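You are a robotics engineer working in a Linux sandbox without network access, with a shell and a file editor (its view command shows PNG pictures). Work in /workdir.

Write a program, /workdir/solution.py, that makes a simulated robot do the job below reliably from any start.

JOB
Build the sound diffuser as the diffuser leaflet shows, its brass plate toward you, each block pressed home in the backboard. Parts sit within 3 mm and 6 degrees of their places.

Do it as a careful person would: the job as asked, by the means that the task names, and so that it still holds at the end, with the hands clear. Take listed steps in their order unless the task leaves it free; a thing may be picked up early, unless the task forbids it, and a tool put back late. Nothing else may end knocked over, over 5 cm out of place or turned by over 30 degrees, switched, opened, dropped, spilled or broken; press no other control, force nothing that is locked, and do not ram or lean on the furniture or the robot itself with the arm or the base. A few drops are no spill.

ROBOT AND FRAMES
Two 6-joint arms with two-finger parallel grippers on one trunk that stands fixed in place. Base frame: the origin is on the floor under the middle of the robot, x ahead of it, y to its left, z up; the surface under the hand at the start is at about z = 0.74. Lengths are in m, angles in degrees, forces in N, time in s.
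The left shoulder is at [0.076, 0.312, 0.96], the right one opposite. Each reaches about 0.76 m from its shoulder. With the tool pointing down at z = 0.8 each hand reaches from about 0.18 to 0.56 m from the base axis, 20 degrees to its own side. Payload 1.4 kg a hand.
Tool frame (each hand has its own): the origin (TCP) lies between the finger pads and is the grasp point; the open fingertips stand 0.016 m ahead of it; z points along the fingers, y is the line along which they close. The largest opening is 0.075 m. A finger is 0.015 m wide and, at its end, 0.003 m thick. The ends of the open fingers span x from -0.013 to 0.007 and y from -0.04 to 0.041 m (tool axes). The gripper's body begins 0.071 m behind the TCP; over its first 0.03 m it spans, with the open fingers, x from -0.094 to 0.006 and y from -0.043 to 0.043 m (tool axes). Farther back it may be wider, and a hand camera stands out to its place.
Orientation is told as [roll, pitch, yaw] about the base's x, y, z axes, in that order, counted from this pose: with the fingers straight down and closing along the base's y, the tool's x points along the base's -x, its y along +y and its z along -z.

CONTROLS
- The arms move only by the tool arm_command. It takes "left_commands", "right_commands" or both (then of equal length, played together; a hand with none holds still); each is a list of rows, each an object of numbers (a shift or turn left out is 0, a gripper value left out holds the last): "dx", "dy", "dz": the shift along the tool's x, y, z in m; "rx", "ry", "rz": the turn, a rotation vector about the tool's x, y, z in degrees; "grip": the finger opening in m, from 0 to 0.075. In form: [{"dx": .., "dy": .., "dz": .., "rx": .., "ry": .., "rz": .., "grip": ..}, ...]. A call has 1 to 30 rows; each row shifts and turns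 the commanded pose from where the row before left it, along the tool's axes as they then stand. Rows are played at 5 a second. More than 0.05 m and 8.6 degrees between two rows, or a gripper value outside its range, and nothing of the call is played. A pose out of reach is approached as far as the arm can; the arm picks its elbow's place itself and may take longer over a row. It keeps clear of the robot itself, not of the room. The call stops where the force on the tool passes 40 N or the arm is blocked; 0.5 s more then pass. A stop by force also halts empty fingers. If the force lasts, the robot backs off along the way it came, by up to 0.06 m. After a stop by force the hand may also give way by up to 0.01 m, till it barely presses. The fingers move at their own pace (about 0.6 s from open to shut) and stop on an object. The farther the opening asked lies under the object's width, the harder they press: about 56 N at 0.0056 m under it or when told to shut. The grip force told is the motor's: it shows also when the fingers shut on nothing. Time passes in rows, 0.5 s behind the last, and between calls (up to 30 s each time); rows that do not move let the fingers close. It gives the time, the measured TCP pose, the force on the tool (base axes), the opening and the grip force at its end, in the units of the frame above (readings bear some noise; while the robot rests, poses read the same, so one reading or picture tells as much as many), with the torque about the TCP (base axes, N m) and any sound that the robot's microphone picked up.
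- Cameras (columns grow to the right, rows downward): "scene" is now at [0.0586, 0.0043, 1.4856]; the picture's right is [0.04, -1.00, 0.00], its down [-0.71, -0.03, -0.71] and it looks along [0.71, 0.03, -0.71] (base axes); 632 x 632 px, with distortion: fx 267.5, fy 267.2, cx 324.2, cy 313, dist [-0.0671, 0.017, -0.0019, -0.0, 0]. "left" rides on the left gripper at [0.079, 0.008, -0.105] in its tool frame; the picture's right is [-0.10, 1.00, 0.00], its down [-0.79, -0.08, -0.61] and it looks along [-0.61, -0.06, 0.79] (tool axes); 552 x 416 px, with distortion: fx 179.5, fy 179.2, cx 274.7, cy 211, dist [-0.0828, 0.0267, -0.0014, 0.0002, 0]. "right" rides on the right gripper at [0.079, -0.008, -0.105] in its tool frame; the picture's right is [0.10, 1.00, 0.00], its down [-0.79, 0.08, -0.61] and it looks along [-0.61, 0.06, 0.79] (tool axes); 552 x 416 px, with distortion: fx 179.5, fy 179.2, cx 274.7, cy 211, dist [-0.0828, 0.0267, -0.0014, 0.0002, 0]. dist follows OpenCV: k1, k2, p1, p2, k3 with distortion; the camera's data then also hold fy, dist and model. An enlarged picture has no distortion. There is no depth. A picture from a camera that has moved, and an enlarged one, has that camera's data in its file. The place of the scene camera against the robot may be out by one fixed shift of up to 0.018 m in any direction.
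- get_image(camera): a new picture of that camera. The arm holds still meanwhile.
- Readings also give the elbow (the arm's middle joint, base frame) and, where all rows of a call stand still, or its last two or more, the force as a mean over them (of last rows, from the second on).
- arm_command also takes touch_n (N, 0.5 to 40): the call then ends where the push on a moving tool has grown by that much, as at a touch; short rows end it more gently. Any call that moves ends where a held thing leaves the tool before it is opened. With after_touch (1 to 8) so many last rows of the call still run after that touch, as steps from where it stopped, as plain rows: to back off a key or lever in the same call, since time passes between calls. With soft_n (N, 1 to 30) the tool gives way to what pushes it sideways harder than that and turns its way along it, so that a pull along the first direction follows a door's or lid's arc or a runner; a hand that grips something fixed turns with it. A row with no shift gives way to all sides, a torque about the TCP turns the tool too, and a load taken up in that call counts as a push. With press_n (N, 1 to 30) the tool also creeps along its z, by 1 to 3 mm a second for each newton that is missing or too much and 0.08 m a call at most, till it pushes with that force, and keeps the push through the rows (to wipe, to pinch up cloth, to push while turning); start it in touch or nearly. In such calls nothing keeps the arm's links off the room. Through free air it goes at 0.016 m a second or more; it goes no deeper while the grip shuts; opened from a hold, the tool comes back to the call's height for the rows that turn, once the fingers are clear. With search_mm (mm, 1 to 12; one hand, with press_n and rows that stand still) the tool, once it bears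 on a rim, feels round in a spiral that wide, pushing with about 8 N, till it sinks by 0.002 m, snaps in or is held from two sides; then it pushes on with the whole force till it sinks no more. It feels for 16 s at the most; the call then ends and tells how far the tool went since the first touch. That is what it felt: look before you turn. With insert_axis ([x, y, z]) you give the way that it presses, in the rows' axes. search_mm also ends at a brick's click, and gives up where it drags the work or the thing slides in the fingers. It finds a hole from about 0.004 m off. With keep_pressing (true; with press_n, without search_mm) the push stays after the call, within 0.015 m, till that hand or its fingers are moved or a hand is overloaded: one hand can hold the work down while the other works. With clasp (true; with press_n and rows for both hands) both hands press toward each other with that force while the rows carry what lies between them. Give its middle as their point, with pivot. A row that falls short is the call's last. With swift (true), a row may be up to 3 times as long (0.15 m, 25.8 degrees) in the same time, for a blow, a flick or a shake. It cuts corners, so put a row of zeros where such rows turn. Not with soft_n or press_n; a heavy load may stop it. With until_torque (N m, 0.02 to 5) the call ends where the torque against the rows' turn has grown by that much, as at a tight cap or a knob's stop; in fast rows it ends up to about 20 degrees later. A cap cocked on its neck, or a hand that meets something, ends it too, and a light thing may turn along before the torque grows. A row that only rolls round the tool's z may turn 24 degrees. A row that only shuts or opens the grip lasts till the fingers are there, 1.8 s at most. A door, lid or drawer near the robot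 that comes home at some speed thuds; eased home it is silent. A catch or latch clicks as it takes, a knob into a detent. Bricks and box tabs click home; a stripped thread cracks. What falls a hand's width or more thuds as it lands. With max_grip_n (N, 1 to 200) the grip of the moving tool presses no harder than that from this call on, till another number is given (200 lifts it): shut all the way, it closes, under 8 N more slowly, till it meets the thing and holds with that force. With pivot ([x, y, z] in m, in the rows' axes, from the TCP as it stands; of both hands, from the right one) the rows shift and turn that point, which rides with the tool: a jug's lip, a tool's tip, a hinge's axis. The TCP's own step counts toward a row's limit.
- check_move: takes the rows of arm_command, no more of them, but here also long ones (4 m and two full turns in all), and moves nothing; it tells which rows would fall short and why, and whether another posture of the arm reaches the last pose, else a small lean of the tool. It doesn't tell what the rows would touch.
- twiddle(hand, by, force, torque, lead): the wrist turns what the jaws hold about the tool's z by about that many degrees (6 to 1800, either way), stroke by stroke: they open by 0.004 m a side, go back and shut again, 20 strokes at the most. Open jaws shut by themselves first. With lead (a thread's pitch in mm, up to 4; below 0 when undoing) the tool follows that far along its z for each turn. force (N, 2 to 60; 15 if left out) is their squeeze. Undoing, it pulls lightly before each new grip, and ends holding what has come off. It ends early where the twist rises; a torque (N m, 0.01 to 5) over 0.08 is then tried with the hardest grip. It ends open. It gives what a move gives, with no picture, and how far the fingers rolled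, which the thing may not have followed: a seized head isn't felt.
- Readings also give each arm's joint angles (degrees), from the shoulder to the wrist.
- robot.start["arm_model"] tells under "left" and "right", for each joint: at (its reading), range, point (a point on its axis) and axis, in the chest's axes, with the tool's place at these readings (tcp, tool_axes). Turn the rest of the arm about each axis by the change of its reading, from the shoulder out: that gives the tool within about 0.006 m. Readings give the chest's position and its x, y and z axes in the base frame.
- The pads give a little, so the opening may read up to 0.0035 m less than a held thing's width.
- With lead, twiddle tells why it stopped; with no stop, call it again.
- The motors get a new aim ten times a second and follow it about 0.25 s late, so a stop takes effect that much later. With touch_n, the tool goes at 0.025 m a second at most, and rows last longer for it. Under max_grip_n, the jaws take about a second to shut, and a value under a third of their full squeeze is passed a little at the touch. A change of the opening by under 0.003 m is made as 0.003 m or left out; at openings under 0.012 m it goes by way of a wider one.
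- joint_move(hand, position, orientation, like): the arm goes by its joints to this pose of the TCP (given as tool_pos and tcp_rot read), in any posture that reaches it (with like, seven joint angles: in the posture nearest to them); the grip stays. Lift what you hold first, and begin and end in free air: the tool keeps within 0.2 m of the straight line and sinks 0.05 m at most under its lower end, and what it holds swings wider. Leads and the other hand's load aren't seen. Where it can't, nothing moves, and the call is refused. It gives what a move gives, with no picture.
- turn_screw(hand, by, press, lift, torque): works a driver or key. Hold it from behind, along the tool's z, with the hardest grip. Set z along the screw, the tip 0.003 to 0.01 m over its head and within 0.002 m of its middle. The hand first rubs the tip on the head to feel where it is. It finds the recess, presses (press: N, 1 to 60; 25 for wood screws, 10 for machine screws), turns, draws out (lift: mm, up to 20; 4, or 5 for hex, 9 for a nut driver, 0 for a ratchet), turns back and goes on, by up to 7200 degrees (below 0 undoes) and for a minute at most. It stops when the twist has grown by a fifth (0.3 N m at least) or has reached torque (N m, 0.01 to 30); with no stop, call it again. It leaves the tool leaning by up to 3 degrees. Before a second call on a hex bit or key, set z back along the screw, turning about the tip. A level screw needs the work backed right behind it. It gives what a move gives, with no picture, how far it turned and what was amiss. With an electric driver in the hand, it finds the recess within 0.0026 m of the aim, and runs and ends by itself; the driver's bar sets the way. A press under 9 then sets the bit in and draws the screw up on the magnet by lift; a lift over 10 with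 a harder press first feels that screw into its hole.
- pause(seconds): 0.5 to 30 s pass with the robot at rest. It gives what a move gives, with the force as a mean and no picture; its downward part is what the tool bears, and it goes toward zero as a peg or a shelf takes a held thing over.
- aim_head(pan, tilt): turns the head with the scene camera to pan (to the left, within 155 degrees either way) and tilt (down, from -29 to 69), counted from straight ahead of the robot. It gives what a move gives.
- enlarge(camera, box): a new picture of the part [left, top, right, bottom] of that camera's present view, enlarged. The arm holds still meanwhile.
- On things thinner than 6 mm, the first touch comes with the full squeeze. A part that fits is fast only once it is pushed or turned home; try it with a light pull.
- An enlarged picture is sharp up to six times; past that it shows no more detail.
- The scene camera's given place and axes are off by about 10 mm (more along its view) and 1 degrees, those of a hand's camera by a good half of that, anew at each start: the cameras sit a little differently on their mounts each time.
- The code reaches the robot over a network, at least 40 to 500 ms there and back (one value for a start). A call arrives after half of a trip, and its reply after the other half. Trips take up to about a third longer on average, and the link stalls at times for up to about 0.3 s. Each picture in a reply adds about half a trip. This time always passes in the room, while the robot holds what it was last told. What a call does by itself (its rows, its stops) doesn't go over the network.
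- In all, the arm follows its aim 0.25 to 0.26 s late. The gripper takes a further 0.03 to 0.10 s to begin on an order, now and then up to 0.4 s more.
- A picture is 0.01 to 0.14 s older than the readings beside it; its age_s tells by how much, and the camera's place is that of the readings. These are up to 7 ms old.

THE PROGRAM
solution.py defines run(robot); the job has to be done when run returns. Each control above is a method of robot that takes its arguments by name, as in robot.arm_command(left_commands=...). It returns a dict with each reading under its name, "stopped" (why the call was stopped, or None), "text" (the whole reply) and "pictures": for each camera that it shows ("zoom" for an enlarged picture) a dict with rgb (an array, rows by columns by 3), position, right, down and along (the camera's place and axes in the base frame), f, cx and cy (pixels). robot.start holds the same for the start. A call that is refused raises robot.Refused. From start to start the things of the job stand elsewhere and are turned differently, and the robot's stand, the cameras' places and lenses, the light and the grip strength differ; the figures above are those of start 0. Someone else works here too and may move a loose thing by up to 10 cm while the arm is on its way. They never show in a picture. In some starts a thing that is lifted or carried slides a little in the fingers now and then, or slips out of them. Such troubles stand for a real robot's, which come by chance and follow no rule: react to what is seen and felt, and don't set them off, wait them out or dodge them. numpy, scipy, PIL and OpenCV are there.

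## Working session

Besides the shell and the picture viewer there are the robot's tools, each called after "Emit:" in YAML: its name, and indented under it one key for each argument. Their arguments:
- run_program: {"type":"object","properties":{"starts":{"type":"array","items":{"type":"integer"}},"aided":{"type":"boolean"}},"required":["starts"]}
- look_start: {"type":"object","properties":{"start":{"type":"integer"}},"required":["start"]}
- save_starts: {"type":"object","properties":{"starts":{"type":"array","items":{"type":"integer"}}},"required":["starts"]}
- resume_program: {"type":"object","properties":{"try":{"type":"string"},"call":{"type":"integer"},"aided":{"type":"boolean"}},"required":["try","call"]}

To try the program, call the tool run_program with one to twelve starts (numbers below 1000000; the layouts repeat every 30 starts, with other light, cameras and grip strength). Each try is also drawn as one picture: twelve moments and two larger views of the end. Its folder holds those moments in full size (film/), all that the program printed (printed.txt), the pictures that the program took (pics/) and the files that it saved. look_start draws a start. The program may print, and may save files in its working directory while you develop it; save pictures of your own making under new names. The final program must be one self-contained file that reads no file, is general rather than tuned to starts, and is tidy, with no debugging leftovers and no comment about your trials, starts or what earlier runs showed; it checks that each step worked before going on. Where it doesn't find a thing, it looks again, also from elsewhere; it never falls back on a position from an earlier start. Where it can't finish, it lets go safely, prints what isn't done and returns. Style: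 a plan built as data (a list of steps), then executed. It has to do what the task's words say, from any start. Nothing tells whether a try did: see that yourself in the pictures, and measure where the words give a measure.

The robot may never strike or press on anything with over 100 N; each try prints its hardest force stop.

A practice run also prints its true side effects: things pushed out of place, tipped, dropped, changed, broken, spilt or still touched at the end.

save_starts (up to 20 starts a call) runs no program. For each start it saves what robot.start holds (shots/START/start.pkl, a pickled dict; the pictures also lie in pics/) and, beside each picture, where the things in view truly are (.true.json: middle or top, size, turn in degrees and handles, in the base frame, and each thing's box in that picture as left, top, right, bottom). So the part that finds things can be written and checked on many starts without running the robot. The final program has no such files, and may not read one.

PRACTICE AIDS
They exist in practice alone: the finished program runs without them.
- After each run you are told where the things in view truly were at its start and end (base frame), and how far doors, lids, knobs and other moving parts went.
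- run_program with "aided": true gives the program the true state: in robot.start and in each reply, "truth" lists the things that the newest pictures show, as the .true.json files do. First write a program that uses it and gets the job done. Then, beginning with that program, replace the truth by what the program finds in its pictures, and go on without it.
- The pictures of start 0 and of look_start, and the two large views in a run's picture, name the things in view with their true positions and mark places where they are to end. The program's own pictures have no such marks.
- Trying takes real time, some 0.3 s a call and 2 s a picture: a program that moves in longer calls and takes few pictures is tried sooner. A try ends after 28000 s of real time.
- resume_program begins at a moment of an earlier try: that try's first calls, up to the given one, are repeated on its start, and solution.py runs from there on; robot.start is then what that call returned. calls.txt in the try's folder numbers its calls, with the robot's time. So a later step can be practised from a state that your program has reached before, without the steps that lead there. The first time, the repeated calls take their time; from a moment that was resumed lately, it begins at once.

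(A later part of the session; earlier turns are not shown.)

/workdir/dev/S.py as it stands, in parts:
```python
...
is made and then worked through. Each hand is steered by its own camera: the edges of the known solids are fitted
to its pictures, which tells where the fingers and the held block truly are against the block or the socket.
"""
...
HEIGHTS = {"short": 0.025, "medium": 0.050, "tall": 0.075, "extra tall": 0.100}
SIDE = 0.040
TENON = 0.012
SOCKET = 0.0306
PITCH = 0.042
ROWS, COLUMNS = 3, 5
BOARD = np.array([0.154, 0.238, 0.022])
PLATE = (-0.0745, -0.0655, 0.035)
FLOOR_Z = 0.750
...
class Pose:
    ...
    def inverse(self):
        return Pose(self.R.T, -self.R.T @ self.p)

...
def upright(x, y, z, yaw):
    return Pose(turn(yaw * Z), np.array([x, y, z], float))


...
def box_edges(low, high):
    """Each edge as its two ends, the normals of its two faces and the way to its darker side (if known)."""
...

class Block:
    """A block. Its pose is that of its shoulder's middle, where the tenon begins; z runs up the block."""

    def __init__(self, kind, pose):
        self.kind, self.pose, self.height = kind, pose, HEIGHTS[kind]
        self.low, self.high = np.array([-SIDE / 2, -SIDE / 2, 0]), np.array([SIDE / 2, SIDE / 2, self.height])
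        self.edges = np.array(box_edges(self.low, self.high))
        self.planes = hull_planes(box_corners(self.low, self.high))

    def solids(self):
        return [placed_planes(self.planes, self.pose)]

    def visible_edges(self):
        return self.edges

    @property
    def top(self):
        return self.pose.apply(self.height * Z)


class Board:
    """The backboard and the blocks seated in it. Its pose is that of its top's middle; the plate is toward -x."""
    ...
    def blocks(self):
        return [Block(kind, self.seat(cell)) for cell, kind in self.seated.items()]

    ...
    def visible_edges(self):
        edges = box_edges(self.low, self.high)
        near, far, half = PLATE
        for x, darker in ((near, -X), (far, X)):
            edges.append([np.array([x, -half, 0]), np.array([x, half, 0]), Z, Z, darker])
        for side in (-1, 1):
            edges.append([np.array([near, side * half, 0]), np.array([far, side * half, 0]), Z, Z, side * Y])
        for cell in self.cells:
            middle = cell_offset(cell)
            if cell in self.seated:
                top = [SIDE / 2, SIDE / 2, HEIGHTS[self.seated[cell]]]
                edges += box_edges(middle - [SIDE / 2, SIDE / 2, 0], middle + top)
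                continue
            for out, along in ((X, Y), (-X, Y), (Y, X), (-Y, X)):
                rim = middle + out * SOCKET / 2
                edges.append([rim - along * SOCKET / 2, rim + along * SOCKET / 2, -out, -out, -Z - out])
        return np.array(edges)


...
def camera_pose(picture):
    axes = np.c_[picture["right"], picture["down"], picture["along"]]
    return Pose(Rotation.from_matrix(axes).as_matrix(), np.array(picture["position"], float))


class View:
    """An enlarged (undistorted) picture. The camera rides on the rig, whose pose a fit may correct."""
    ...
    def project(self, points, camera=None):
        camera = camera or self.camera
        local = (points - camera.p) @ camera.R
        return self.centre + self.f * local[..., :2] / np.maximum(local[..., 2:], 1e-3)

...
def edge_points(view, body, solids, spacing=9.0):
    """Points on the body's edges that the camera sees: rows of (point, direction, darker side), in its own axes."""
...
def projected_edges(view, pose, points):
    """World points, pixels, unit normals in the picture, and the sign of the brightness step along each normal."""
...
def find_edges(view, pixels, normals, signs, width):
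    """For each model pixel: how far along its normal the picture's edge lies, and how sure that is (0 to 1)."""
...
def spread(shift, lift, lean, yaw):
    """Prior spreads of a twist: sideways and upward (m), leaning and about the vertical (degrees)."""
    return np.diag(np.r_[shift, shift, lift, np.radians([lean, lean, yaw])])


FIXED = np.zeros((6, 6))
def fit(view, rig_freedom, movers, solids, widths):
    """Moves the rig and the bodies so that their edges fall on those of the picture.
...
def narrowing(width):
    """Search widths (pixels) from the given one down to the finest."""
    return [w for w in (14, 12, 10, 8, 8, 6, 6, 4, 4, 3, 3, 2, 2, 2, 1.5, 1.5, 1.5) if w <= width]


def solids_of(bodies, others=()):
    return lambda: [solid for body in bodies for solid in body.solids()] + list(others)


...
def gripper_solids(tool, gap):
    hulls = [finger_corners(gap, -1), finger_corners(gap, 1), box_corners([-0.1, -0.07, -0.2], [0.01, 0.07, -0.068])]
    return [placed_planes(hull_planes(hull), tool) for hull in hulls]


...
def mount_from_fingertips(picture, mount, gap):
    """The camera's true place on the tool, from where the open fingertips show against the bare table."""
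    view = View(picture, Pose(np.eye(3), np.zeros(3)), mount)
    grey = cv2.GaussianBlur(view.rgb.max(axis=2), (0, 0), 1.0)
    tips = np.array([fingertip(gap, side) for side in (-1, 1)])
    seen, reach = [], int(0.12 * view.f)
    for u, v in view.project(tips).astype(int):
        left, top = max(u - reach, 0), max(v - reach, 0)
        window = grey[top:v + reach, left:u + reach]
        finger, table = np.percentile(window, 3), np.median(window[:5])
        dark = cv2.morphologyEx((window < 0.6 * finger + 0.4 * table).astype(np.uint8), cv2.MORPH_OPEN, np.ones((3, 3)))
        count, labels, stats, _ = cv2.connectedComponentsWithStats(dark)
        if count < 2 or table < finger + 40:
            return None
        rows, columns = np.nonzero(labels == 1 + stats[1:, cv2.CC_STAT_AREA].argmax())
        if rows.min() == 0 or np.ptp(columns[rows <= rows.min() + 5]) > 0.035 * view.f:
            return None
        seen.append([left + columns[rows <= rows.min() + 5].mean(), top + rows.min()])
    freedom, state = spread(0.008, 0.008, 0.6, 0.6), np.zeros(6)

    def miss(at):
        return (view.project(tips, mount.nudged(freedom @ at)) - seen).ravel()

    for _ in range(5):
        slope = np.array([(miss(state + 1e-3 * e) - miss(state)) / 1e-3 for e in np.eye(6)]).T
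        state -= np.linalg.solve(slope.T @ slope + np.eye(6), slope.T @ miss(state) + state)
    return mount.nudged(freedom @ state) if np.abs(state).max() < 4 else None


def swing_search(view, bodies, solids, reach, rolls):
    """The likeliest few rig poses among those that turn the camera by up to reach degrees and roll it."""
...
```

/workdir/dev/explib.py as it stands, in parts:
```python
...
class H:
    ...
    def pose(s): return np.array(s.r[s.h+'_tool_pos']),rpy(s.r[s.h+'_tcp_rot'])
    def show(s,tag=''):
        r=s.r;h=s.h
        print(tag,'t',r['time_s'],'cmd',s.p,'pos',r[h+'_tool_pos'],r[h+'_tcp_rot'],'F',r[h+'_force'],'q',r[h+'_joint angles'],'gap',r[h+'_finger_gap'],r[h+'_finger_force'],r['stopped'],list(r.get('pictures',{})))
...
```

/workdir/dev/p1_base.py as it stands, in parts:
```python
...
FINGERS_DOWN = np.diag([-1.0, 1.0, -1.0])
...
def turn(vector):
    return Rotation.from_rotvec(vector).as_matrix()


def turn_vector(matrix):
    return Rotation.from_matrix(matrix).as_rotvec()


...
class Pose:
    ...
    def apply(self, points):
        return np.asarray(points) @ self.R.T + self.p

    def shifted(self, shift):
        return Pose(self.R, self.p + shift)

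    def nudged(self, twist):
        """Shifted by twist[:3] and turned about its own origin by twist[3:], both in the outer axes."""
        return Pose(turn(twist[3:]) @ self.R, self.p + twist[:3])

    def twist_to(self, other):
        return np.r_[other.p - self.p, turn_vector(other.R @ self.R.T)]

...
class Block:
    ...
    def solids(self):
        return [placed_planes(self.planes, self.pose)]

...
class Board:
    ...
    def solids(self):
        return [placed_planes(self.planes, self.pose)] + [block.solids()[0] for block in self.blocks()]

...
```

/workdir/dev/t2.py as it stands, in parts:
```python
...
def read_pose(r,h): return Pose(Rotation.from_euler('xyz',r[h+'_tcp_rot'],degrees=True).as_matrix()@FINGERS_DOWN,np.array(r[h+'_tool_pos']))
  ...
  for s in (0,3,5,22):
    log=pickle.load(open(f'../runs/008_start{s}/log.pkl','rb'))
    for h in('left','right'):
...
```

View /workdir/pics/m.png

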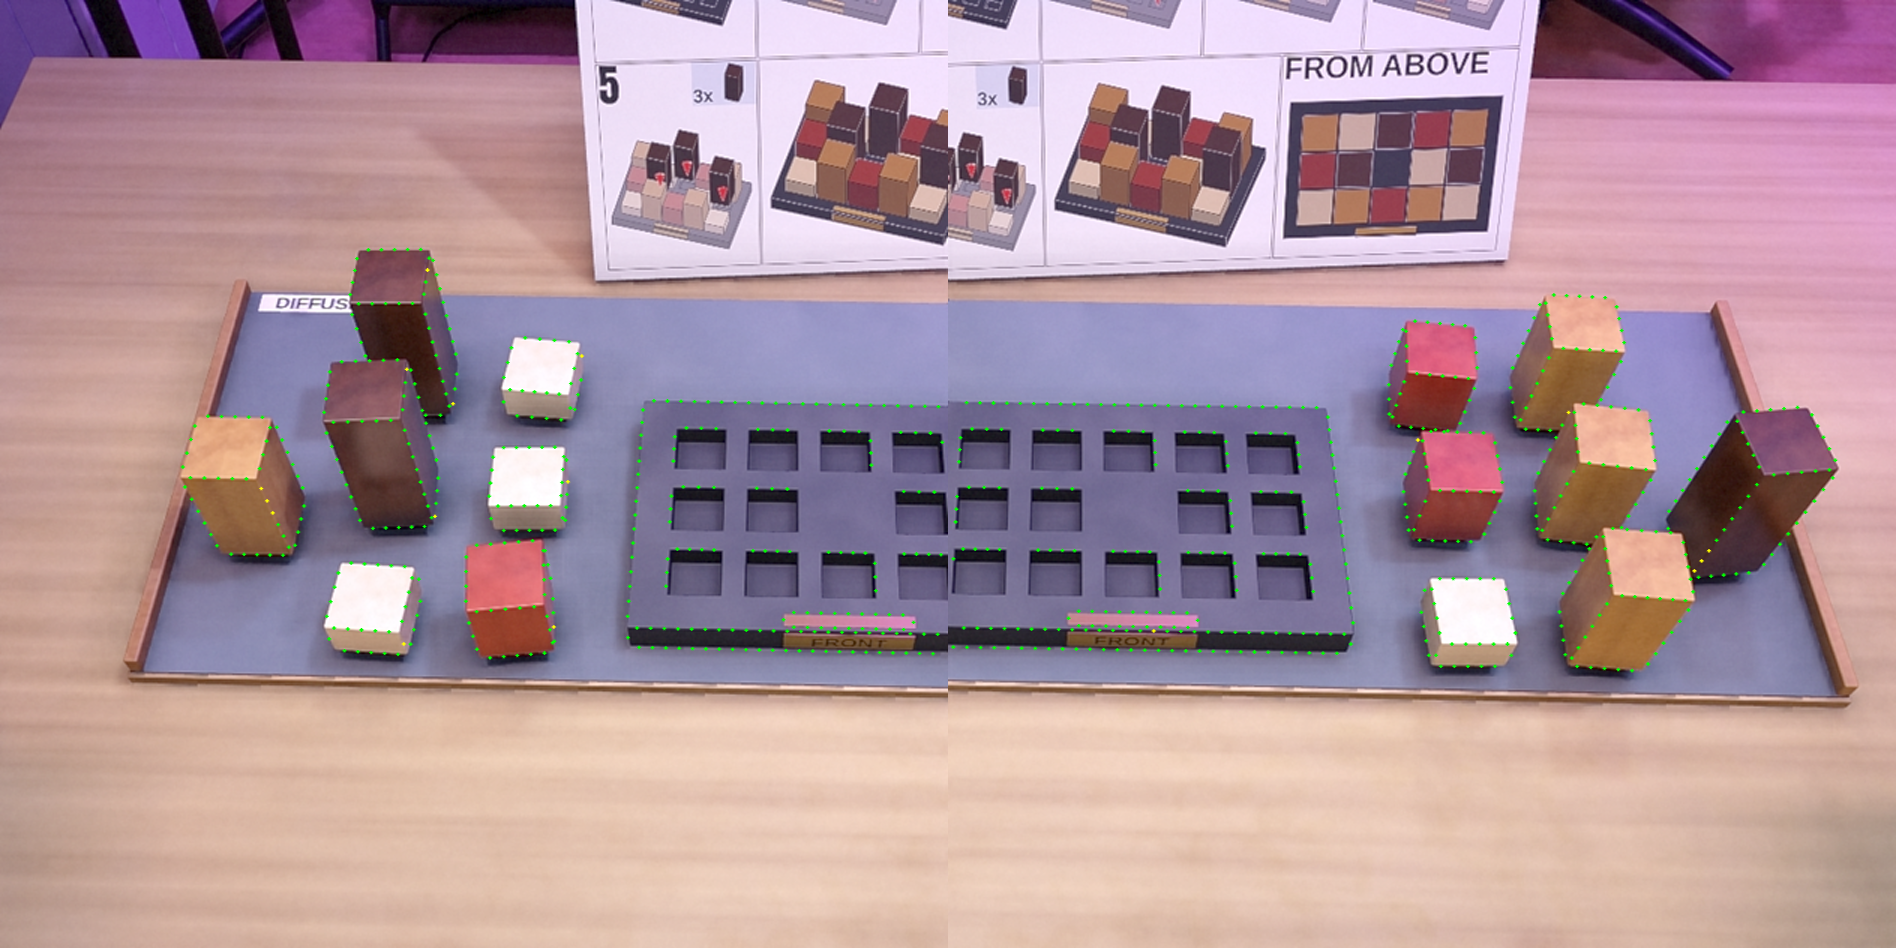

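```bash
cd /workdir/dev; python3 - <<'EOF'
s=open('p3_hand_vision.py').read()
s=s.replace("""        dark = cv2.morphologyEx((window < 0.6 * finger + 0.4 * table).astype(np.uint8), cv2.MORPH_OPEN, np.ones((3, 3)))
""","""        dark = (window < 0.65 * finger + 0.35 * table).astype(np.uint8)
        dark = cv2.morphologyEx(dark, cv2.MORPH_OPEN, np.ones((9, 3)))
""")
open('p3_hand_vision.py','w').write(s)
EOF
cat p1_base.py p2_fit.py p3_hand_vision.py > S.py; python3 t3.py | tail -40; cat > t4.py <<'EOF'
import pickle,numpy as np
R=pickle.load(open('res.pkl','rb'))
for k,v in R.items():
    v=np.array(v);P,D,G,o=v[:,:3]*1e3,v[:,3:6],v[:,6:9],v[:,9]
    if k!='board':
        A=np.c_[G[:,0]*np.sign(P[:,0])*(np.abs(P[:,0])>19.99),G[:,1]*np.sign(P[:,1])*(np.abs(P[:,1])>19.99),G[:,2]*(P[:,2]<0.01),G[:,2]*(P[:,2]>P[:,2].max()-.01)]
        print(k,'halfx halfy bottom top',np.linalg.lstsq(A,o,rcond=None)[0].round(2),len(o),o.std().round(2))
    else:
        sock=(np.abs(P[:,0])<60)&(np.abs(P[:,1])<110)
        rx=(P[:,0]+21)%42-21;ry=(P[:,1]+21)%42-21
        outer=(np.abs(P[:,0])>76.9)|(np.abs(P[:,1])>118.9);pl=~sock&~outer
        A=np.c_[G[:,0]*np.sign(rx)*sock*(np.abs(D[:,1])>.9),G[:,1]*np.sign(ry)*sock*(np.abs(D[:,0])>.9),G[:,0]*(P[:,0]>76.9),G[:,0]*(P[:,0]<-76.9),G[:,1]*np.sign(P[:,1])*(np.abs(P[:,1])>118.9),G[:,2]*(P[:,2]<-21.9),
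          G[:,0]*pl*(P[:,0]<-74.4),G[:,0]*pl*(P[:,0]>-65.6),G[:,1]*pl*np.sign(P[:,1])*(np.abs(D[:,0])>.9)]
        print(k,'sockx socky far near side bottom plnear plfar plside',np.linalg.lstsq(A,o,rcond=None)[0].round(2),(A!=0).sum(0),o.std().round(2))
EOF
python3 t4.py
```

```text
3 right [ 3.7 -3.9 -4.3  0.2  0.  -0.2]
    0 [ 302.1 -202.9  919.4] [-0.5 -0.2  0.2 -1.2 -2.9 -1.8] [0.85, 0.85, 0.85] 0.89
    1 [ 301.9 -202.9  919.8] [-0.5  0.2  3.3 -1.1 -2.2 -1.9] [0.82, 0.82, 0.41] 0.69
    2 [445.1 -61.2 921.3] [-2.6  2.5  3.6  0.2 -2.6 -2.1] [0.83, 0.83, 0.41] 0.68
    3 [513.6 -86.  832.4] [-1.8  3.7  3.7  0.1 -1.9 -2.2] [0.77, 0.77, 0.47] 0.66
    4 [ 527.8 -220.3  915.3] [-2.6  2.7  4.2  0.  -1.8 -2.1] [0.85, 0.85, 0.85] 0.54
    5 [ 599.6 -211.9  907.3] [-2.3  4.4  3.9 -0.1 -1.3 -2.3] [0.86, 0.86, 0.34] 0.62
    6 [ 451.1 -220.8  867.3] [-2.6  0.4  4.8 -0.1 -1.9 -2.2] [0.86, 0.86, 0.86] 0.7
5 left [-2.5 -1.  -0.4 -0.1 -0.   0.2]
    0 [297.6 202.2 918.4] [0.8 5.1 2.6 1.3 1.9 2. ] [0.87, 0.87, 0.87] 1.06
    1 [298.1 201.7 918.6] [0.2 4.2 6.7 1.5 2.6 2.2] [0.89, 0.89, 0.42] 0.61
    2 [445.2 -12.  922.8] [ 0.6  8.6 -5.3  1.7  1.4  2. ] [0.8, 0.8, 0.8] 0.79
    3 [514.2  16.  834.2] [ 0.4  6.6 -5.5  1.3  2.1  2. ] [0.75, 0.75, 0.75] 0.69
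    4 [525.8 223.2 913.5] [-3.3  0.9 -4.3  0.3  2.3  2.3] [0.83, 0.83, 0.83] 0.64
    5 [600.9 146.3 909.1] [-2.1  4.  -5.5  0.5  2.7  2.4] [0.85, 0.85, 0.37] 0.6
    6 [451.  219.7 869. ] [-3.3  1.7 -3.1  0.2  2.1  2.1] [0.86, 0.86, 0.86] 0.61
5 right [ 0.9 -1.2  3.8  0.1  0.  -0.1]
    0 [ 297.2 -202.5  919.7] [-2.1 -1.8  0.9  0.7 -0.7  0.6] [0.84, 0.84, 0.84] 0.91
    1 [ 297.4 -202.4  919.8] [-0.8 -1.9  3.5  0.7  0.1  0.6] [0.81, 0.81, 0.42] 0.74
    2 [444.8 -60.8 921. ] [-2.3 -2.9 -1.3 -0.4 -0.1  1. ] [0.82, 0.82, 0.82] 0.82
    3 [513.9 -86.2 836.7] [-1.3 -1.4 -0.9 -0.2  0.4  1.1] [0.76, 0.76, 0.41] 0.65
    4 [ 526.5 -219.9  916.5] [-2.4 -0.5 -0.4  0.1 -0.1  1.2] [0.83, 0.83, 0.83] 0.6
    5 [ 599.8 -209.4  906.6] [-1.4  0.4 -0.5 -0.1  0.4  1. ] [0.84, 0.84, 0.34] 0.61
    6 [ 451.  -223.8  868.7] [-2.9 -2.4  0.9  0.1 -0.1  0.9] [0.85, 0.85, 0.32] 0.59
22 left [ 0.9 -0.9  2.4 -0.2  0.   0.3]
    0 [296.7 203.1 918.3] [ 0.1  0.9  2.8  1.1 -0.4  4.2] [0.86, 0.86, 0.86] 0.76
    1 [296.7 202.7 918.6] [ 0.3  1.6  3.4  1.  -0.3  4.3] [0.82, 0.37, 0.82] 0.64
    2 [446.  -11.4 924.5] [-2.6  0.1  0.  -0.9 -0.6  4.3] [0.79, 0.79, 0.79] 0.77
    3 [514.4  17.8 832.7] [-2.3 -1.4  0.1 -1.1 -0.1  4.2] [0.74, 0.74, 0.38] 1.06
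    4 [527.9 221.5 914.8] [-3.4 -1.5  1.3 -0.8 -0.3  4.6] [0.83, 0.83, 0.83] 0.63
    5 [600.7 145.1 907.6] [-2.5 -0.3  0.7 -1.   0.2  4.7] [0.85, 0.85, 0.85] 0.59
    6 [452.7 219.3 868.9] [-3.4 -1.   1.7 -0.9 -0.5  4.3] [0.84, 0.84, 0.84] 0.74
22 right [-7.5  3.3 -1.6  0.  -0.1 -0.1]
    0 [ 297.2 -201.2  918.7] [-0.3 -2.8  1.1 -0.8  0.6  0.8] [0.85, 0.85, 0.85] 0.71
    1 [ 297.5 -200.9  919.4] [ 0.4 -2.1  5.2 -1.   1.5  0.7] [0.83, 0.83, 0.71] 0.68
    2 [441.5 -59.2 920.6] [-1.1 -3.8 -1.4 -1.9  1.   0.5] [0.84, 0.84, 0.84] 0.71
    3 [512.7 -88.5 832.9] [ 0.  -2.1 -1.3 -1.6  1.8  0.5] [0.75, 0.75, 0.75] 0.83
    4 [ 526.3 -222.5  914. ] [-1.8 -1.4 -1.  -1.1  1.5  0.4] [0.84, 0.84, 0.84] 0.87
    5 [ 599.7 -214.6  907.9] [-1.4  0.9 -1.2 -1.4  2.   0.3] [0.86, 0.86, 0.35] 0.59
    6 [ 451.2 -222.2  867.7] [-2.1 -3.1  0.3 -1.1  1.4  0.5] [0.87, 0.87, 0.87] 0.9
board sockx socky far near side bottom plnear plfar plside [-0.18 -0.48  0.05  0.   -0.19  1.15 -0.26 -0.28 -0.36] [1440 1209  903 1123 1717  987  150  187   38] 0.83
short halfx halfy bottom top [ 0.03 -0.05  0.76 -0.18] 2626 0.63
tall halfx halfy bottom top [-0.1  -0.23  0.52 -0.08] 2588 0.73
medium halfx halfy bottom top [-0.17 -0.2   0.84 -0.02] 2638 0.79
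extra tall halfx halfy bottom top [-0.2  -0.3   0.31 -0.08] 2132 0.79
```

View /workdir/pics/m.png

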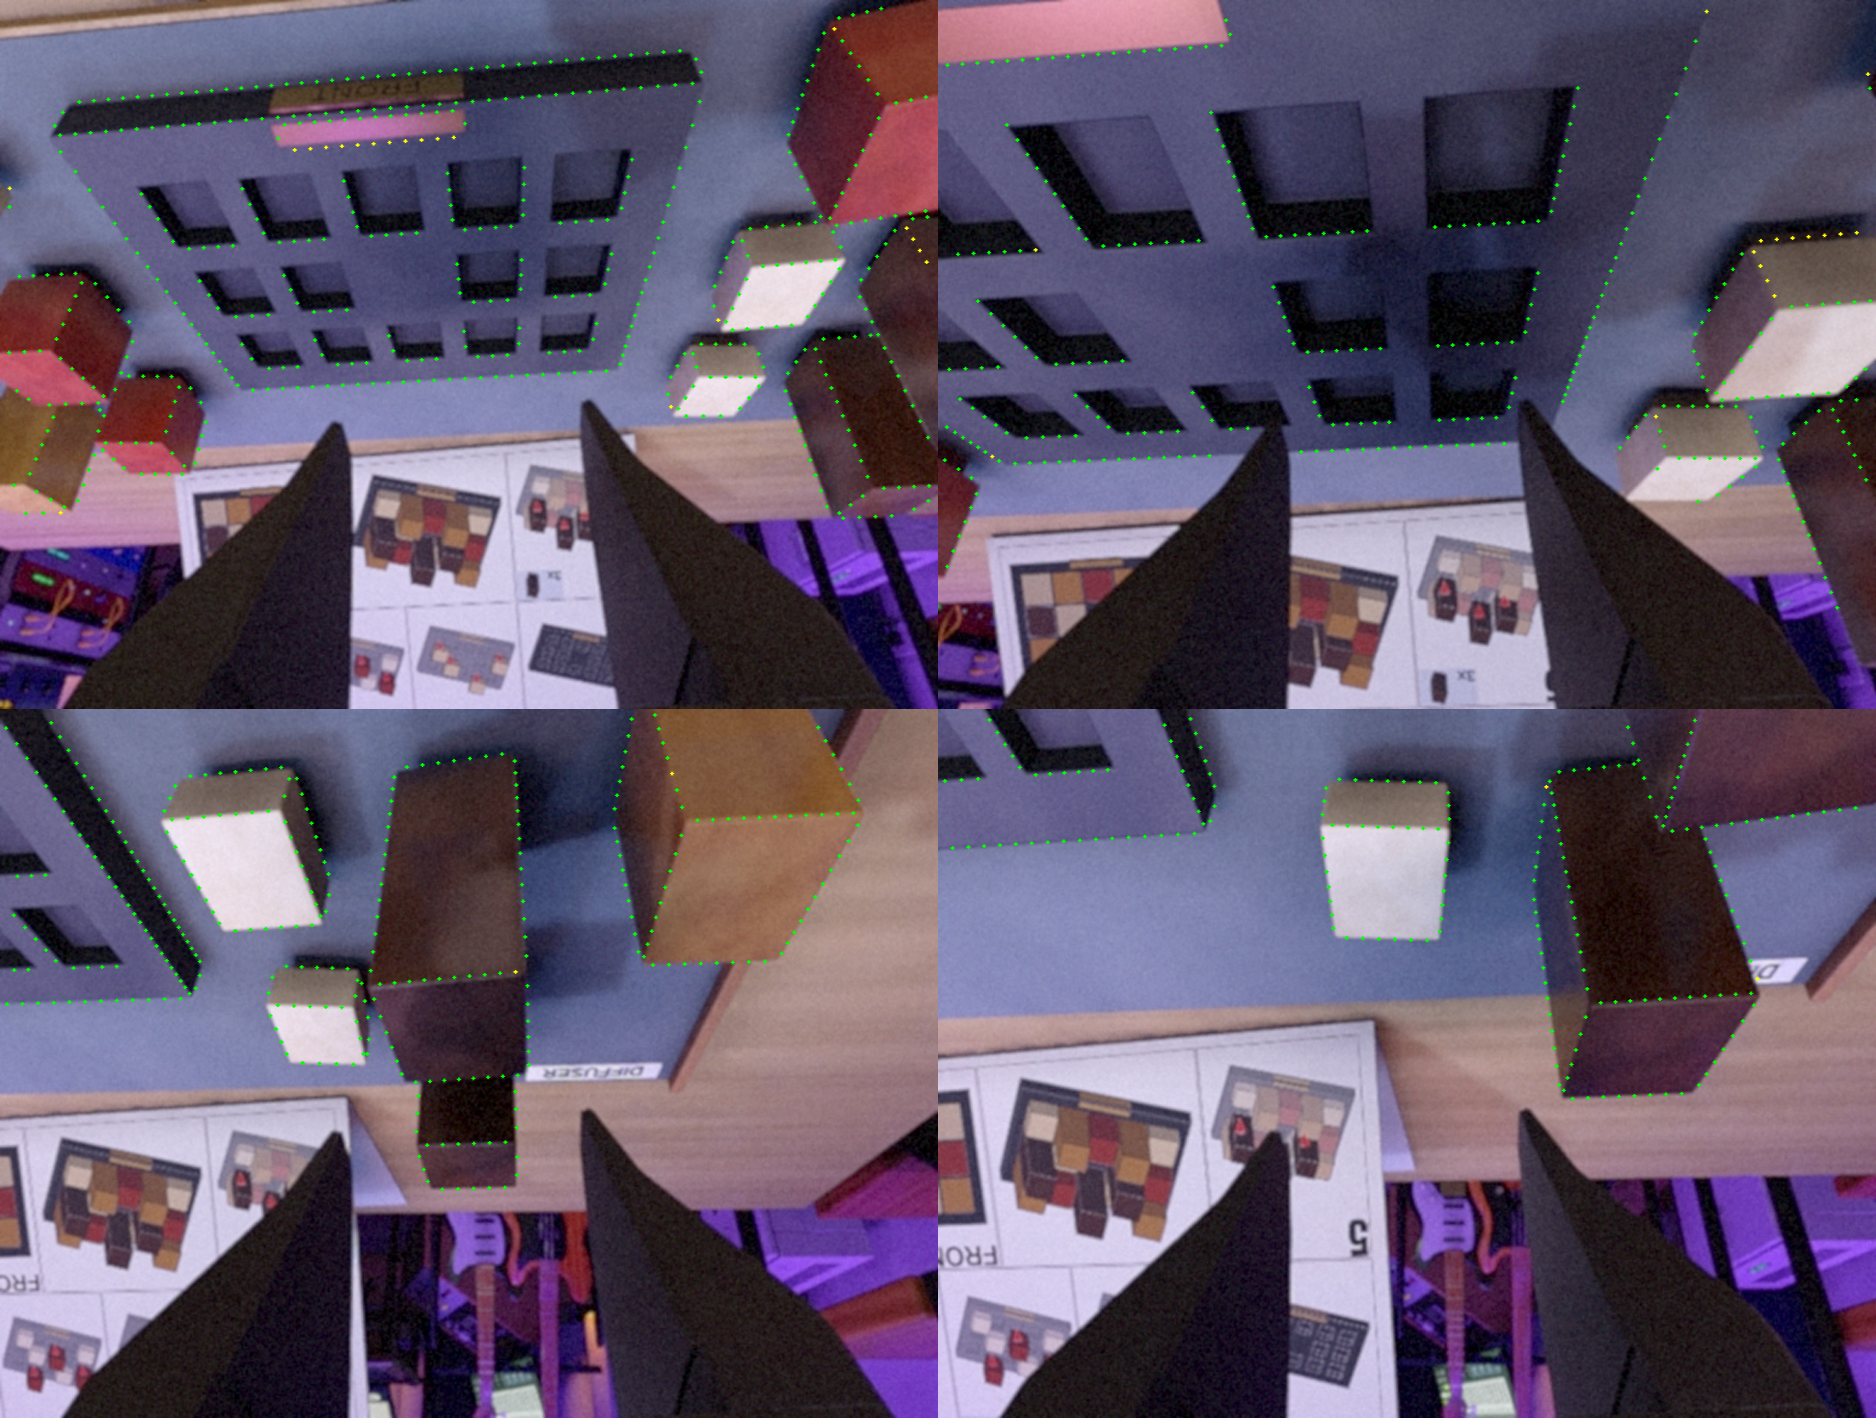

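```bash
cd /workdir/dev; cat > t5.py <<'EOF'
import S,pickle,numpy as np,viz,time
from S import *
from t1 import blocks,cells
from t2 import read_pose
np.set_printoptions(precision=2,suppress=True,linewidth=170)
names='bhalf bbottom btop sockx socky pitchx pitchy far near side bottom topz plnear plfar plside f%'.split()
H=np.zeros((16,16));g=np.zeros(16)
for s in (0,3,5,22):
    log=pickle.load(open(f'../runs/008_start{s}/log.pkl','rb'))
    for h in('left','right'):
        zs=[e[2]['pictures']['zoom'] for e in log if e[0]=='zoom' and e[1]==h]
        st=log[0][1];M0=read_pose(st,h).inverse()@camera_pose(st['pictures'][h])
        M=mount_from_fingertips(zs[0],M0,0.075)
        for k,p in enumerate(zs):
            if k<2: continue
            gap=.06
            T=camera_pose(p)@M0.inverse()
            v=View(p,T,M);B=Board(upright(.52,-.035,.772,0),cells);bl=blocks();bodies=[B]+bl
            sol=lambda: solids_of(bodies)()+gripper_solids(v.rig,gap)
            v.rig=swing_search(v,bodies,sol(),7,(-3,0,3))[0]
            r=fit(v,spread(.012,.012,3,3),[(B,FIXED)]+[(b,spread(0,0,0,.3)) for b in bl],sol,narrowing(10))
            rows=[];os_=[];ws=[]
            for b in bodies:
                pts=edge_points(v,b,sol())
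                if len(pts)==0: continue
                w,px,n,sg=projected_edges(v,b.pose,pts);off,wt=find_edges(v,px,n,sg,3)
                G=np.stack([((v.project(w+1e-4*b.pose.R[:,a])-px)*n).sum(1)*10 for a in range(3)],1)
                Gw=G@b.pose.R.T;P=pts[:,0]*1e3;D=pts[:,1]
                A=np.zeros((len(P),16))
                if b is not B:
                    A[:,0]=G[:,0]*np.sign(P[:,0])*(np.abs(P[:,0])>b.high[0]*1e3-.01)+G[:,1]*np.sign(P[:,1])*(np.abs(P[:,1])>b.high[0]*1e3-.01)
                    A[:,1]=G[:,2]*(P[:,2]<b.low[2]*1e3+0.01);A[:,2]=G[:,2]*(P[:,2]>b.high[2]*1e3-.01)
                else:
                    sock=(np.abs(P[:,0])<60)&(np.abs(P[:,1])<110)
                    rx=(P[:,0]+21)%42-21;ry=(P[:,1]+21)%42-21
                    outer=(np.abs(P[:,0])>76.9)|(np.abs(P[:,1])>118.9);pl=~sock&~outer;low=P[:,2]<b.low[2]*1e3+.1
                    A[:,3:15]=np.c_[G[:,0]*np.sign(rx)*sock*(np.abs(D[:,1])>.9),G[:,1]*np.sign(ry)*sock*(np.abs(D[:,0])>.9),G[:,0]*sock*P[:,0]/42,G[:,1]*sock*P[:,1]/42,
                      G[:,0]*(P[:,0]>76.9),G[:,0]*(P[:,0]<-76.9),G[:,1]*np.sign(P[:,1])*(np.abs(P[:,1])>118.9),G[:,2]*low,G[:,2]*~low,
                      G[:,0]*pl*(np.abs(D[:,1])>.9)*(P[:,0]<-70),G[:,0]*pl*(np.abs(D[:,1])>.9)*(P[:,0]>-70),G[:,1]*pl*np.sign(P[:,1])*(np.abs(D[:,0])>.9)]
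                A[:,15]=((px-v.centre)*n).sum(1)/100
                rows.append(np.c_[A,Gw,np.cross(w-v.rig.p,Gw)]);os_.append(off);ws.append(wt)
            A=np.vstack(rows);o=np.concatenate(os_);w=np.concatenate(ws)
            Hh=(A.T*w)@A;gg=(A.T*w)@o;K=Hh[:16,16:]@np.linalg.inv(Hh[16:,16:])
            H+=Hh[:16,:16]-K@Hh[16:,:16];g+=gg[:16]-K@gg[16:]
x=np.linalg.solve(H+np.eye(16),g);sd=np.sqrt(np.diag(np.linalg.inv(H+np.eye(16))))
for a,b,c in zip(names,x,sd): print(a,round(b,2),round(c,2),end=' | ')
EOF
python3 t5.py
```

```text
bhalf -0.24 0.01 | bbottom 0.13 0.5 | btop -0.58 0.5 | sockx -0.65 0.05 | socky -0.77 0.03 | pitchx -0.26 0.03 | pitchy -0.0 0.02 | far -0.31 0.07 | near -0.28 0.04 | side -0.15 0.03 | bottom 0.93 0.5 | topz -0.47 0.5 | plnear -1.03 0.04 | plfar -1.02 0.05 | plside -0.03 0.07 | f% 0.08 0.04 | 
```

```bash
cd /workdir/dev; python3 - <<'EOF'
s=open('p1_base.py').read()
s=s.replace("SOCKET = 0.0306","SOCKET = 0.0290\nBEVEL = 0.0003").replace("PLATE = (-0.0745, -0.0655, 0.035)","PLATE = (-0.0755, -0.0665, 0.035)")
s=s.replace("BOARD = np.array([0.154, 0.238, 0.022])","BOARD = np.array([0.154, 0.238, 0.021])")
s=s.replace("self.low, self.high = np.array([-SIDE / 2, -SIDE / 2, 0]), np.array([SIDE / 2, SIDE / 2, self.height])","self.low, self.high = block_extent(kind)")
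s=s.replace("""                top = [SIDE / 2, SIDE / 2, HEIGHTS[self.seated[cell]]]
                edges += box_edges(middle - [SIDE / 2, SIDE / 2, 0], middle + top)
""","""                edges += box_edges(*(middle + block_extent(self.seated[cell])))
""")
s=s.replace('''class Block:''','''def block_extent(kind):
    """The low and high corners of a block's body as its bevelled edges show."""
    return np.array([[-SIDE / 2, -SIDE / 2, 0], [SIDE / 2, SIDE / 2, HEIGHTS[kind]]]) + [[BEVEL], [-BEVEL]]


class Block:''')
open('p1_base.py','w').write(s)
EOF
cat p1_base.py p2_fit.py p3_hand_vision.py > S.py; python3 t5.py
```

```text
bhalf 0.02 0.01 | bbottom 0.17 0.5 | btop -0.07 0.5 | sockx 0.06 0.05 | socky -0.0 0.03 | pitchx -0.2 0.03 | pitchy 0.01 0.02 | far -0.26 0.07 | near -0.1 0.04 | side -0.12 0.03 | bottom 0.21 0.5 | topz -0.3 0.5 | plnear -0.73 0.04 | plfar -0.38 0.04 | plside -0.03 0.07 | f% 0.15 0.04 | 
```

```bash
cd /workdir/dev; sed -i 's/PLATE = (-0.0755, -0.0665, 0.035)/PLATE = (-0.0762, -0.0668, 0.035)/' p1_base.py; cat > p4_arm.py <<'EOF'

# ---------------------------------------------------------------- an arm

JOINTS = [0, 1, 3, 4, 5, 6]
HAND_BOX = [110, 45, 440, 294]
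TIP_BOX = [185, 135, 365, 271]


def read_pose(reply, hand):
    angles = Rotation.from_euler("xyz", reply[hand + "_tcp_rot"], degrees=True)
    return Pose(angles.as_matrix() @ FINGERS_DOWN, np.array(reply[hand + "_tool_pos"], float))


def leaning(position, tilt, yaw=0.0):
    """A tool pose with the fingers pointing down and, by tilt degrees, away from the robot."""
    return Pose(turn(yaw * Z) @ turn(-np.radians(tilt) * Y) @ FINGERS_DOWN, np.array(position, float))


class Kinematics:
    def __init__(self, model, chest):
        self.rest = np.radians(model["at"])[JOINTS]
        self.limits = np.radians(model["range"])[JOINTS]
        self.points = np.array(model["point"])[JOINTS] + chest
        self.axes = np.array(model["axis"])[JOINTS]
        self.axes /= np.linalg.norm(self.axes, axis=1, keepdims=True)
        self.tool = Pose(Rotation.from_matrix(np.array(model["tool_axes"]).T).as_matrix(), model["tcp"] + chest)

    def forward(self, angles):
        """The tool's pose and its Jacobian."""
        link, axes, points = Pose(np.eye(3), np.zeros(3)), [], []
        for R, axis, point in zip(turn(self.axes * (angles - self.rest)[:, None]), self.axes, self.points):
            axes.append(link.R @ axis)
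            points.append(link.apply(point))
            link = link @ Pose(R, point - R @ point)
        tool = link @ self.tool
        return tool, np.r_[np.cross(axes, tool.p - points).T, np.transpose(axes)]

    def inverse(self, pose, angles=None):
        """Joint angles for the pose, and whether they reach it."""
        angles = np.radians([15.0, 45, 70, 40, 90, 15]) if angles is None else angles
        scale = np.array([1, 1, 1, 0.2, 0.2, 0.2])
        for _ in range(25):
            tool, jacobian = self.forward(angles)
            miss, jacobian = tool.twist_to(pose) * scale, jacobian * scale[:, None]
            if np.linalg.norm(miss) < 2e-6:
                return angles, True
            step = np.linalg.solve(jacobian.T @ jacobian + 1e-6 * np.eye(6), jacobian.T @ miss)
            angles = np.clip(angles + step * min(1, 0.3 / np.abs(step).max()), *self.limits.T)
        return angles, False


class Arm:
    """Moves one tool to true poses: it allows for the joints' friction and for what the readings are off by."""

    def __init__(self, robot, hand):
        self.robot, self.hand, self.side = robot, hand, 1 if hand == "left" else -1
        self.reply = robot.start
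        self.kinematics = Kinematics(robot.start["arm_model"][hand], np.array(robot.start["chest position"]))
        self.aim = self.read
        self.given_mount = self.read.inverse() @ camera_pose(robot.start["pictures"][hand])
        self.mount = self.given_mount
        self.sightings = []
        self.error = np.zeros(6)
        self.lag = np.radians([[0.25, 1.3, 0.9, 0.9, 0.5, 0.5]] * 2)

    @property
    def read(self):
        return read_pose(self.reply, self.hand)

    @property
    def tool(self):
        return self.read.nudged(self.error)

    @property
    def gap(self):
        return self.reply[self.hand + "_finger_gap"]

    @property
    def angles(self):
        return self.kinematics.inverse(self.read, np.radians(self.reply[self.hand + "_joint angles"])[JOINTS])[0]

    def expect_error_at(self, position):
        """Takes the readings' error from earlier sightings near that position, the recent ones first."""
        if self.sightings:
            places, errors = (np.array(column) for column in zip(*self.sightings))
            weights = 0.9 ** np.arange(len(places))[::-1] / (np.sum((places - position) ** 2, axis=1) + 0.02 ** 2) ** 2
            self.error = weights @ errors / weights.sum()

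    def rows_to(self, aim, step):
        twist = self.aim.twist_to(aim)
        count = int(max(np.linalg.norm(twist[:3]) / step, np.linalg.norm(twist[3:]) / np.radians(7.0))) + 1
        rows = []
        for _ in range(count):
            local = np.r_[twist[:3] @ self.aim.R, np.degrees(twist[3:] @ self.aim.R)] / count
            rows.append(dict(zip(("dx", "dy", "dz", "rx", "ry", "rz"), local.tolist())))
            self.aim = self.aim.nudged(twist / count)
        return rows

    def play(self, rows, **options):
        self.reply = self.robot.arm_command(**{self.hand + "_commands": rows}, **options)
        return self.reply["stopped"]

    def move(self, *poses, step=0.03, rests=1, grip=None, **options):
        """Goes through the poses in straight lines. Each joint is led by the lag it showed last in that direction."""
        before = angles = self.angles
        aimed = self.kinematics.inverse(self.aim, before)[0]
        rows = []
        for pose in poses:
            wanted = self.kinematics.inverse(pose.nudged(-self.error), angles)[0]
            way = wanted - angles
            moving = np.abs(way) > np.radians([0.03, 0.08, 0.08, 0.08, 0.08, 0.15])
            aimed = np.where(moving, wanted + np.where(way > 0, self.lag[0], -self.lag[1]),
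                             angles + 0.6 * (aimed - angles))
            rows += self.rows_to(self.kinematics.forward(aimed)[0], step)
            angles = wanted
        if grip is not None:
            rows[0]["grip"] = grip
        stopped = self.play(rows + [{"dz": 0.0}] * rests, **options)
        if not stopped:
            after = self.angles
            for joint in np.nonzero(moving)[0]:
                sign, which = (1, 0) if way[joint] > 0 else (-1, 1)
                if sign * (after - before)[joint] > np.radians(0.08):
                    share = 0.3 if abs(way[joint]) > np.radians(10) else 0.7
                    self.lag[which, joint] += share * (sign * (aimed - after)[joint] - self.lag[which, joint])
        return stopped

    def set_grip(self, gap, rests=0, **options):
        return self.play([{"grip": gap}] + [{"dz": 0.0}] * rests, **options)

    def picture(self, box):
        return self.robot.enlarge(camera=self.hand, box=box)["pictures"]["zoom"]

    def view(self):
        picture = self.picture(HAND_BOX)
        read = camera_pose(picture) @ self.given_mount.inverse()
        return View(picture, read.nudged(self.error), self.mount), read

    def note_sighting(self, read, tool):
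        self.error = read.twist_to(tool)
        self.sightings.append((read.p, self.error))

EOF
cat > e4.py <<'EOF'

import pickle,time
np.set_printoptions(precision=1,suppress=True,linewidth=170)
U=np.array([1e3,1e3,1e3,57.3,57.3,57.3])
def mm(a,b): return a.twist_to(b)*U
LOG=[]
def look(A,bodies,held=None,wide=False):
    v,read=A.view();t=time.time()
    hb=lambda: [] if held is None else Block(held[0],v.rig@held[1]).solids()
    sol=lambda: solids_of(bodies)()+gripper_solids(v.rig,A.gap)+hb()
    v.rig=swing_search(v,bodies,sol(),7 if wide else 2.5,(-5,-2.5,0,2.5,5) if wide else (0,))[0]
    r=fit(v,spread(.012,.012,3,3),[(b,FIXED if isinstance(b,Board) else spread(.0005,0,0,.5)) for b in bodies],sol,narrowing(10))
    A.note_sighting(read,v.rig)
    out=None
    if held is not None:
        b=Block(held[0],v.rig@held[1])
        rb=fit(v,FIXED,[(b,spread(.004,.004,3,2))],lambda: solids_of(bodies+[b])()+gripper_solids(v.rig,A.gap),narrowing(14))
        out=v.rig.inverse()@b.pose
        print('  held',rb,'change',mm(held[1],out),'at',b.pose.p*1e3,turn_vector(b.pose.R)*57.3)
    print('  look err',A.error*U,round(sum(a*b for a,b in r)/sum(a for a,b in r),2),round(time.time()-t,2))
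    return out
def truth(A,near):
    for th in A.reply.get('truth',[]) if not isinstance(A.reply.get('truth'),dict) else A.reply['truth']['things']:
        if ('block' in th['name'] and np.linalg.norm(np.array(th['centre'][:2])-near[:2])<0.02) or 'board' in th['name']: print('   T',th['name'],th['centre'],th['yaw'],th['tilt'],th['foot_top_z'])
def txt(A): print('   |',' | '.join(l for l in A.reply['text'].split('\n') if not l.startswith(('right','chest','head','left_elbow','left_joint','left joints'))))
def run(robot):
    lay=[('short',.45,.22,-3),('tall',.61,-.29,-3),('medium',.53,-.215,-1),('tall',.51,.295,0),('short',.45,-.215,1),('medium',.45,.145,7),('extra tall',.53,.22,4),('short',.53,.145,2),('extra tall',.51,-.365,7),('tall',.45,-.29,-4),('short',.61,.145,-5),('extra tall',.61,.22,2),('medium',.61,-.215,-6),('tall',.53,-.29,-7)]
    bl=[Block(k,upright(x,y,.762,np.radians(a))) for k,x,y,a in lay]
    B=Board(upright(.52,-.035,.772,0),[(r,c) for r in range(3) for c in range(5) if (r,c)!=(1,2)])
    A=Arm(robot,'left')
    A.move(leaning([.27,.25,.98],0),leaning([.27,.22,.90],0),step=.04)
    A.mount=mount_from_fingertips(A.picture(TIP_BOX),A.mount,A.gap);print('mount',mm(A.given_mount,A.mount))
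    look(A,[B]+bl,wide=True)
    for b,cell,tilt,mode in ((bl[0],(2,0),25,'search'),(bl[7],(0,1),30,'plain'),(bl[5],(1,0),25,'search')):
        G=leaning([-0.005,0,b.height-0.003],tilt)
        g=b.pose@G
        A.expect_error_at(g.p)
        A.move(Pose(A.tool.R,np.r_[A.tool.p[:2],.93]),Pose(g.R,np.r_[g.p[:2],.93]),g.shifted([0,0,.06]),grip=0.058,step=.04)
        look(A,[B]+bl);g=b.pose@G
        A.move(g.shifted([0,0,.025]));print('pre',mm(g,A.tool))
        A.move(g);print('at',mm(g,A.tool))
        A.set_grip(0.0);txt(A);truth(A,b.pose.p)
        held=A.tool.inverse()@b.pose;bl=[x for x in bl if x is not b]
        A.move(A.tool.shifted([0,0,.08]));txt(A)
        held=look(A,[B]+bl,(b.kind,held));truth(A,b.pose.p)
        seat=B.seat(cell);tgt=lambda h: seat.shifted([0,0,h])@held.inverse()
        A.move(tgt(.09),tgt(.06))
        held=look(A,[B]+bl,(b.kind,held));truth(A,seat.p)
        for h in (.04,.025,.017):
            A.move(tgt(h),step=.015);print('h',h,mm(seat,A.tool@held))
            held=look(A,[B]+bl,(b.kind,held));truth(A,seat.p)
        axis=(A.tool.R.T@-Z).tolist()
        if mode=='search':
            A.play([{'dz':0.0}]*3,press_n=20,search_mm=4,insert_axis=axis);txt(A)
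        else:
            for h in (.009,.003,-.002,-.008):
                st=A.move(tgt(h),step=.005);print('h',h,mm(seat,A.tool@held));txt(A);truth(A,seat.p)
        print('after',mm(seat,A.tool@held))
        held=look(A,[B]+bl,(b.kind,held));truth(A,seat.p)
        A.set_grip(0.05);txt(A);truth(A,seat.p)
        p0=A.read
        A.play([dict(zip(('dx','dy','dz'),(A.read.R.T@Z*.02).tolist()))]*4+[{'dz':0.}]);txt(A);print('lifted',mm(p0,A.read))
        print(robot.check_move(left_commands=[{'dz':0.001}])['text'])
        a=A.read;A.reply=robot.joint_move(hand='left',position=a.p.tolist(),orientation=A.reply['left_tcp_rot']);A.aim=a;txt(A)
        B.seated[cell]=b.kind
        look(A,[B]+bl);truth(A,seat.p)
EOF
cat p1_base.py p2_fit.py p3_hand_vision.py p4_arm.py e4.py > ../solution.py
```

```text
(no output)
```

Emit:
run_program:
  starts: [0]
  aided: true

```text
start 0: the program ran to its end; ended at 94 s after 72 calls; force stops 0; side effects: none; picture: runs/009_start0/film.png
truly, at the start (base frame, m): short block middle [0.45, 0.22, 0.768], turned -93.0 degrees; tall block middle [0.61, -0.29, 0.793], turned -93.0 degrees; medium block middle [0.53, -0.215, 0.781], turned -91.0 degrees; tall block middle [0.51, 0.295, 0.793], turned -90.0 degrees; short block middle [0.45, -0.215, 0.768], turned -89.0 degrees; medium block middle [0.45, 0.145, 0.781], turned -83.0 degrees; extra tall block middle [0.53, 0.22, 0.806], turned -86.0 degrees; short block middle [0.53, 0.145, 0.768], turned -88.0 degrees; extra tall block middle [0.51, -0.365, 0.806], turned -83.0 degrees; tall block middle [0.45, -0.29, 0.793], turned -94.0 degrees; short block middle [0.61, 0.145, 0.768], turned -95.0 degrees; extra tall block middle [0.61, 0.22, 0.806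], turned -88.0 degrees; medium block middle [0.61, -0.215, 0.781], turned -96.0 degrees; tall block middle [0.53, -0.29, 0.793], turned -97.0 degrees; reel deck zero button middle [0.258, 0.625, 0.894], slid to -0.0 (shut 0.0, open 0.002); reel deck stop button middle [0.216, 0.625, 0.894], slid to -0.0 (shut 0.0, open 0.002)
truly, at the end (base frame, m): short block middle [0.475, 0.049, 0.784], turned -90.0 degrees; tall block middle [0.61, -0.29, 0.793], turned -93.0 degrees; medium block middle [0.53, -0.215, 0.781], turned -91.0 degrees; tall block middle [0.51, 0.295, 0.793], turned -90.0 degrees; short block middle [0.45, -0.215, 0.768], turned -89.0 degrees; medium block middle [0.521, 0.049, 0.791], turned -90.0 degrees; extra tall block middle [0.53, 0.22, 0.806], turned -86.0 degrees; short block middle [0.563, 0.006, 0.78], turned -90.0 degrees; extra tall block middle [0.51, -0.365, 0.806], turned -83.0 degrees; tall block middle [0.45, -0.29, 0.793], turned -94.0 degrees; short block middle [0.61, 0.145, 0.768], turned -95.0 degrees; extra tall block middle [0.61, 0.22, 0.806], turned -88.0 degrees; medium block middle [0.61, -0.215, 0.781], turned -96.0 degrees; tall block middle [0.53, -0.29, 0.793], turned -97.0 degrees; diffuser backboard middle [0.521, -0.035, 0.761], turned -90.0 degrees; diffuser tray middle [0.56, -0.035, 0.751], turned -90.0 degrees
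truly, parts that move: reel deck zero button slides from 0 (shut) to 2 (open) mm: -0 at the start, -0 to -0 on the way, -0 at the end; reel deck stop button slides from 0 (shut) to 2 (open) mm: -0 at the start, -0 to -0 on the way, -0 at the end
  0.2]
  held [(46, 0.9291975377999869)] change [-0.2 -0.2  0.2  0.3 -0.1  0.2] at [521.4  47.7 797.5] [-0.7 -0.2 -0.1]
  look err [ 0.2 10.5 -5.5  0.7  2.5  2. ] 0.79 0.35
   T medium block [0.52, 0.048, 0.817] -90.0 1 [0.785, 0.848]
   T diffuser backboard [0.521, -0.035, 0.761] -90.0 0 [0.75, 0.772]
h 0.017 [ 0.9  1.7 16.5  0.2  0.   0.1]
  held [(37, 0.9316856751059475)] change [ 0.8  0.3 -0.7 -0.4  0.3  0. ] at [519.9  50.7 787.9] [0.5 0.2 0.5]
  look err [-0.4 10.5 -5.9  0.6  2.5  2.2] 0.75 0.32
   T medium block [0.52, 0.05, 0.807] -89.0 1 [0.776, 0.839]
   T diffuser backboard [0.521, -0.035, 0.761] -90.0 0 [0.75, 0.772]
   | time_s: 90.0 | left_tool_pos: [0.5189, 0.0403, 0.8251] | left_tcp_rot: [-1.5, -29.7, -0.5] | left_force: [-1.3, 0.7, 4.8] | left_mean force: [-2.48, 1.15, 7.16] | left_ft_torque: [-0.14, -0.23, -0.02] | left_finger_gap: 0.039 | left_finger_force: 56.2 | the left tool went since the first touch: [0.0006, 0.0002, -0.0104] | heard: snap | stopped in row 3 (left hand): it sank and bears again, or is held from two sides; the commanded pose is now the measured one
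after [ 2.6  1.  -0.3 -0.7 -1.8  0.5]
  held [(29, 0.9215636062554303)] change [ 1.1  0.1 -1.  -0.2  2.5  0.3] at [520.6  48.7 772. ] [-0.4  1.   0.1]
  look err [-1.6  9.2 -5.9  0.7  2.6  1.9] 0.73 0.32
   T medium block [0.521, 0.049, 0.791] -90.0 0 [0.76, 0.822]
   T diffuser backboard [0.521, -0.035, 0.761] -90.0 0 [0.75, 0.772]
   | time_s: 91.4 | left_tool_pos: [0.5198, 0.0404, 0.8257] | left_tcp_rot: [-1.7, -29.9, -0.4] | left_force: [1.5, -0.3, -0.3] | left_mean force: [0.47, -0.4, 0.75] | left_ft_torque: [0.01, 0.03, 0.01] | left_finger_gap: 0.0502 | left_finger_force: 0.1
   T medium block [0.521, 0.049, 0.791] -90.0 0 [0.76, 0.822]
   T diffuser backboard [0.521, -0.035, 0.761] -90.0 0 [0.75, 0.772]
   | time_s: 93.0 | left_tool_pos: [0.519, 0.0416, 0.8855] | left_tcp_rot: [-0.8, -28.6, -0.9] | left_force: [-0.5, -0.4, -2.1] | left_ft_torque: [0.0, -0.03, 0.02] | left_finger_gap: 0.0502 | left_finger_force: 0.0
lifted [-0.8  1.2 59.8  0.8  1.3 -0.1]
every row is in reach
   | time_s: 93.8 | left_tool_pos: [0.5174, 0.0428, 0.8844] | left_tcp_rot: [-0.5, -28.2, -1.0] | left_force: [0.5, -0.4, 0.2] | left_ft_torque: [0.03, -0.02, 0.03] | left_finger_gap: 0.0502 | left_finger_force: 0.2
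  look err [-1.6  8.  -6.5  0.7  2.6  1.8] 0.8 0.3
   T medium block [0.521, 0.049, 0.791] -90.0 0 [0.76, 0.822]
   T diffuser backboard [0.521, -0.035, 0.761] -90.0 0 [0.75, 0.772]
```

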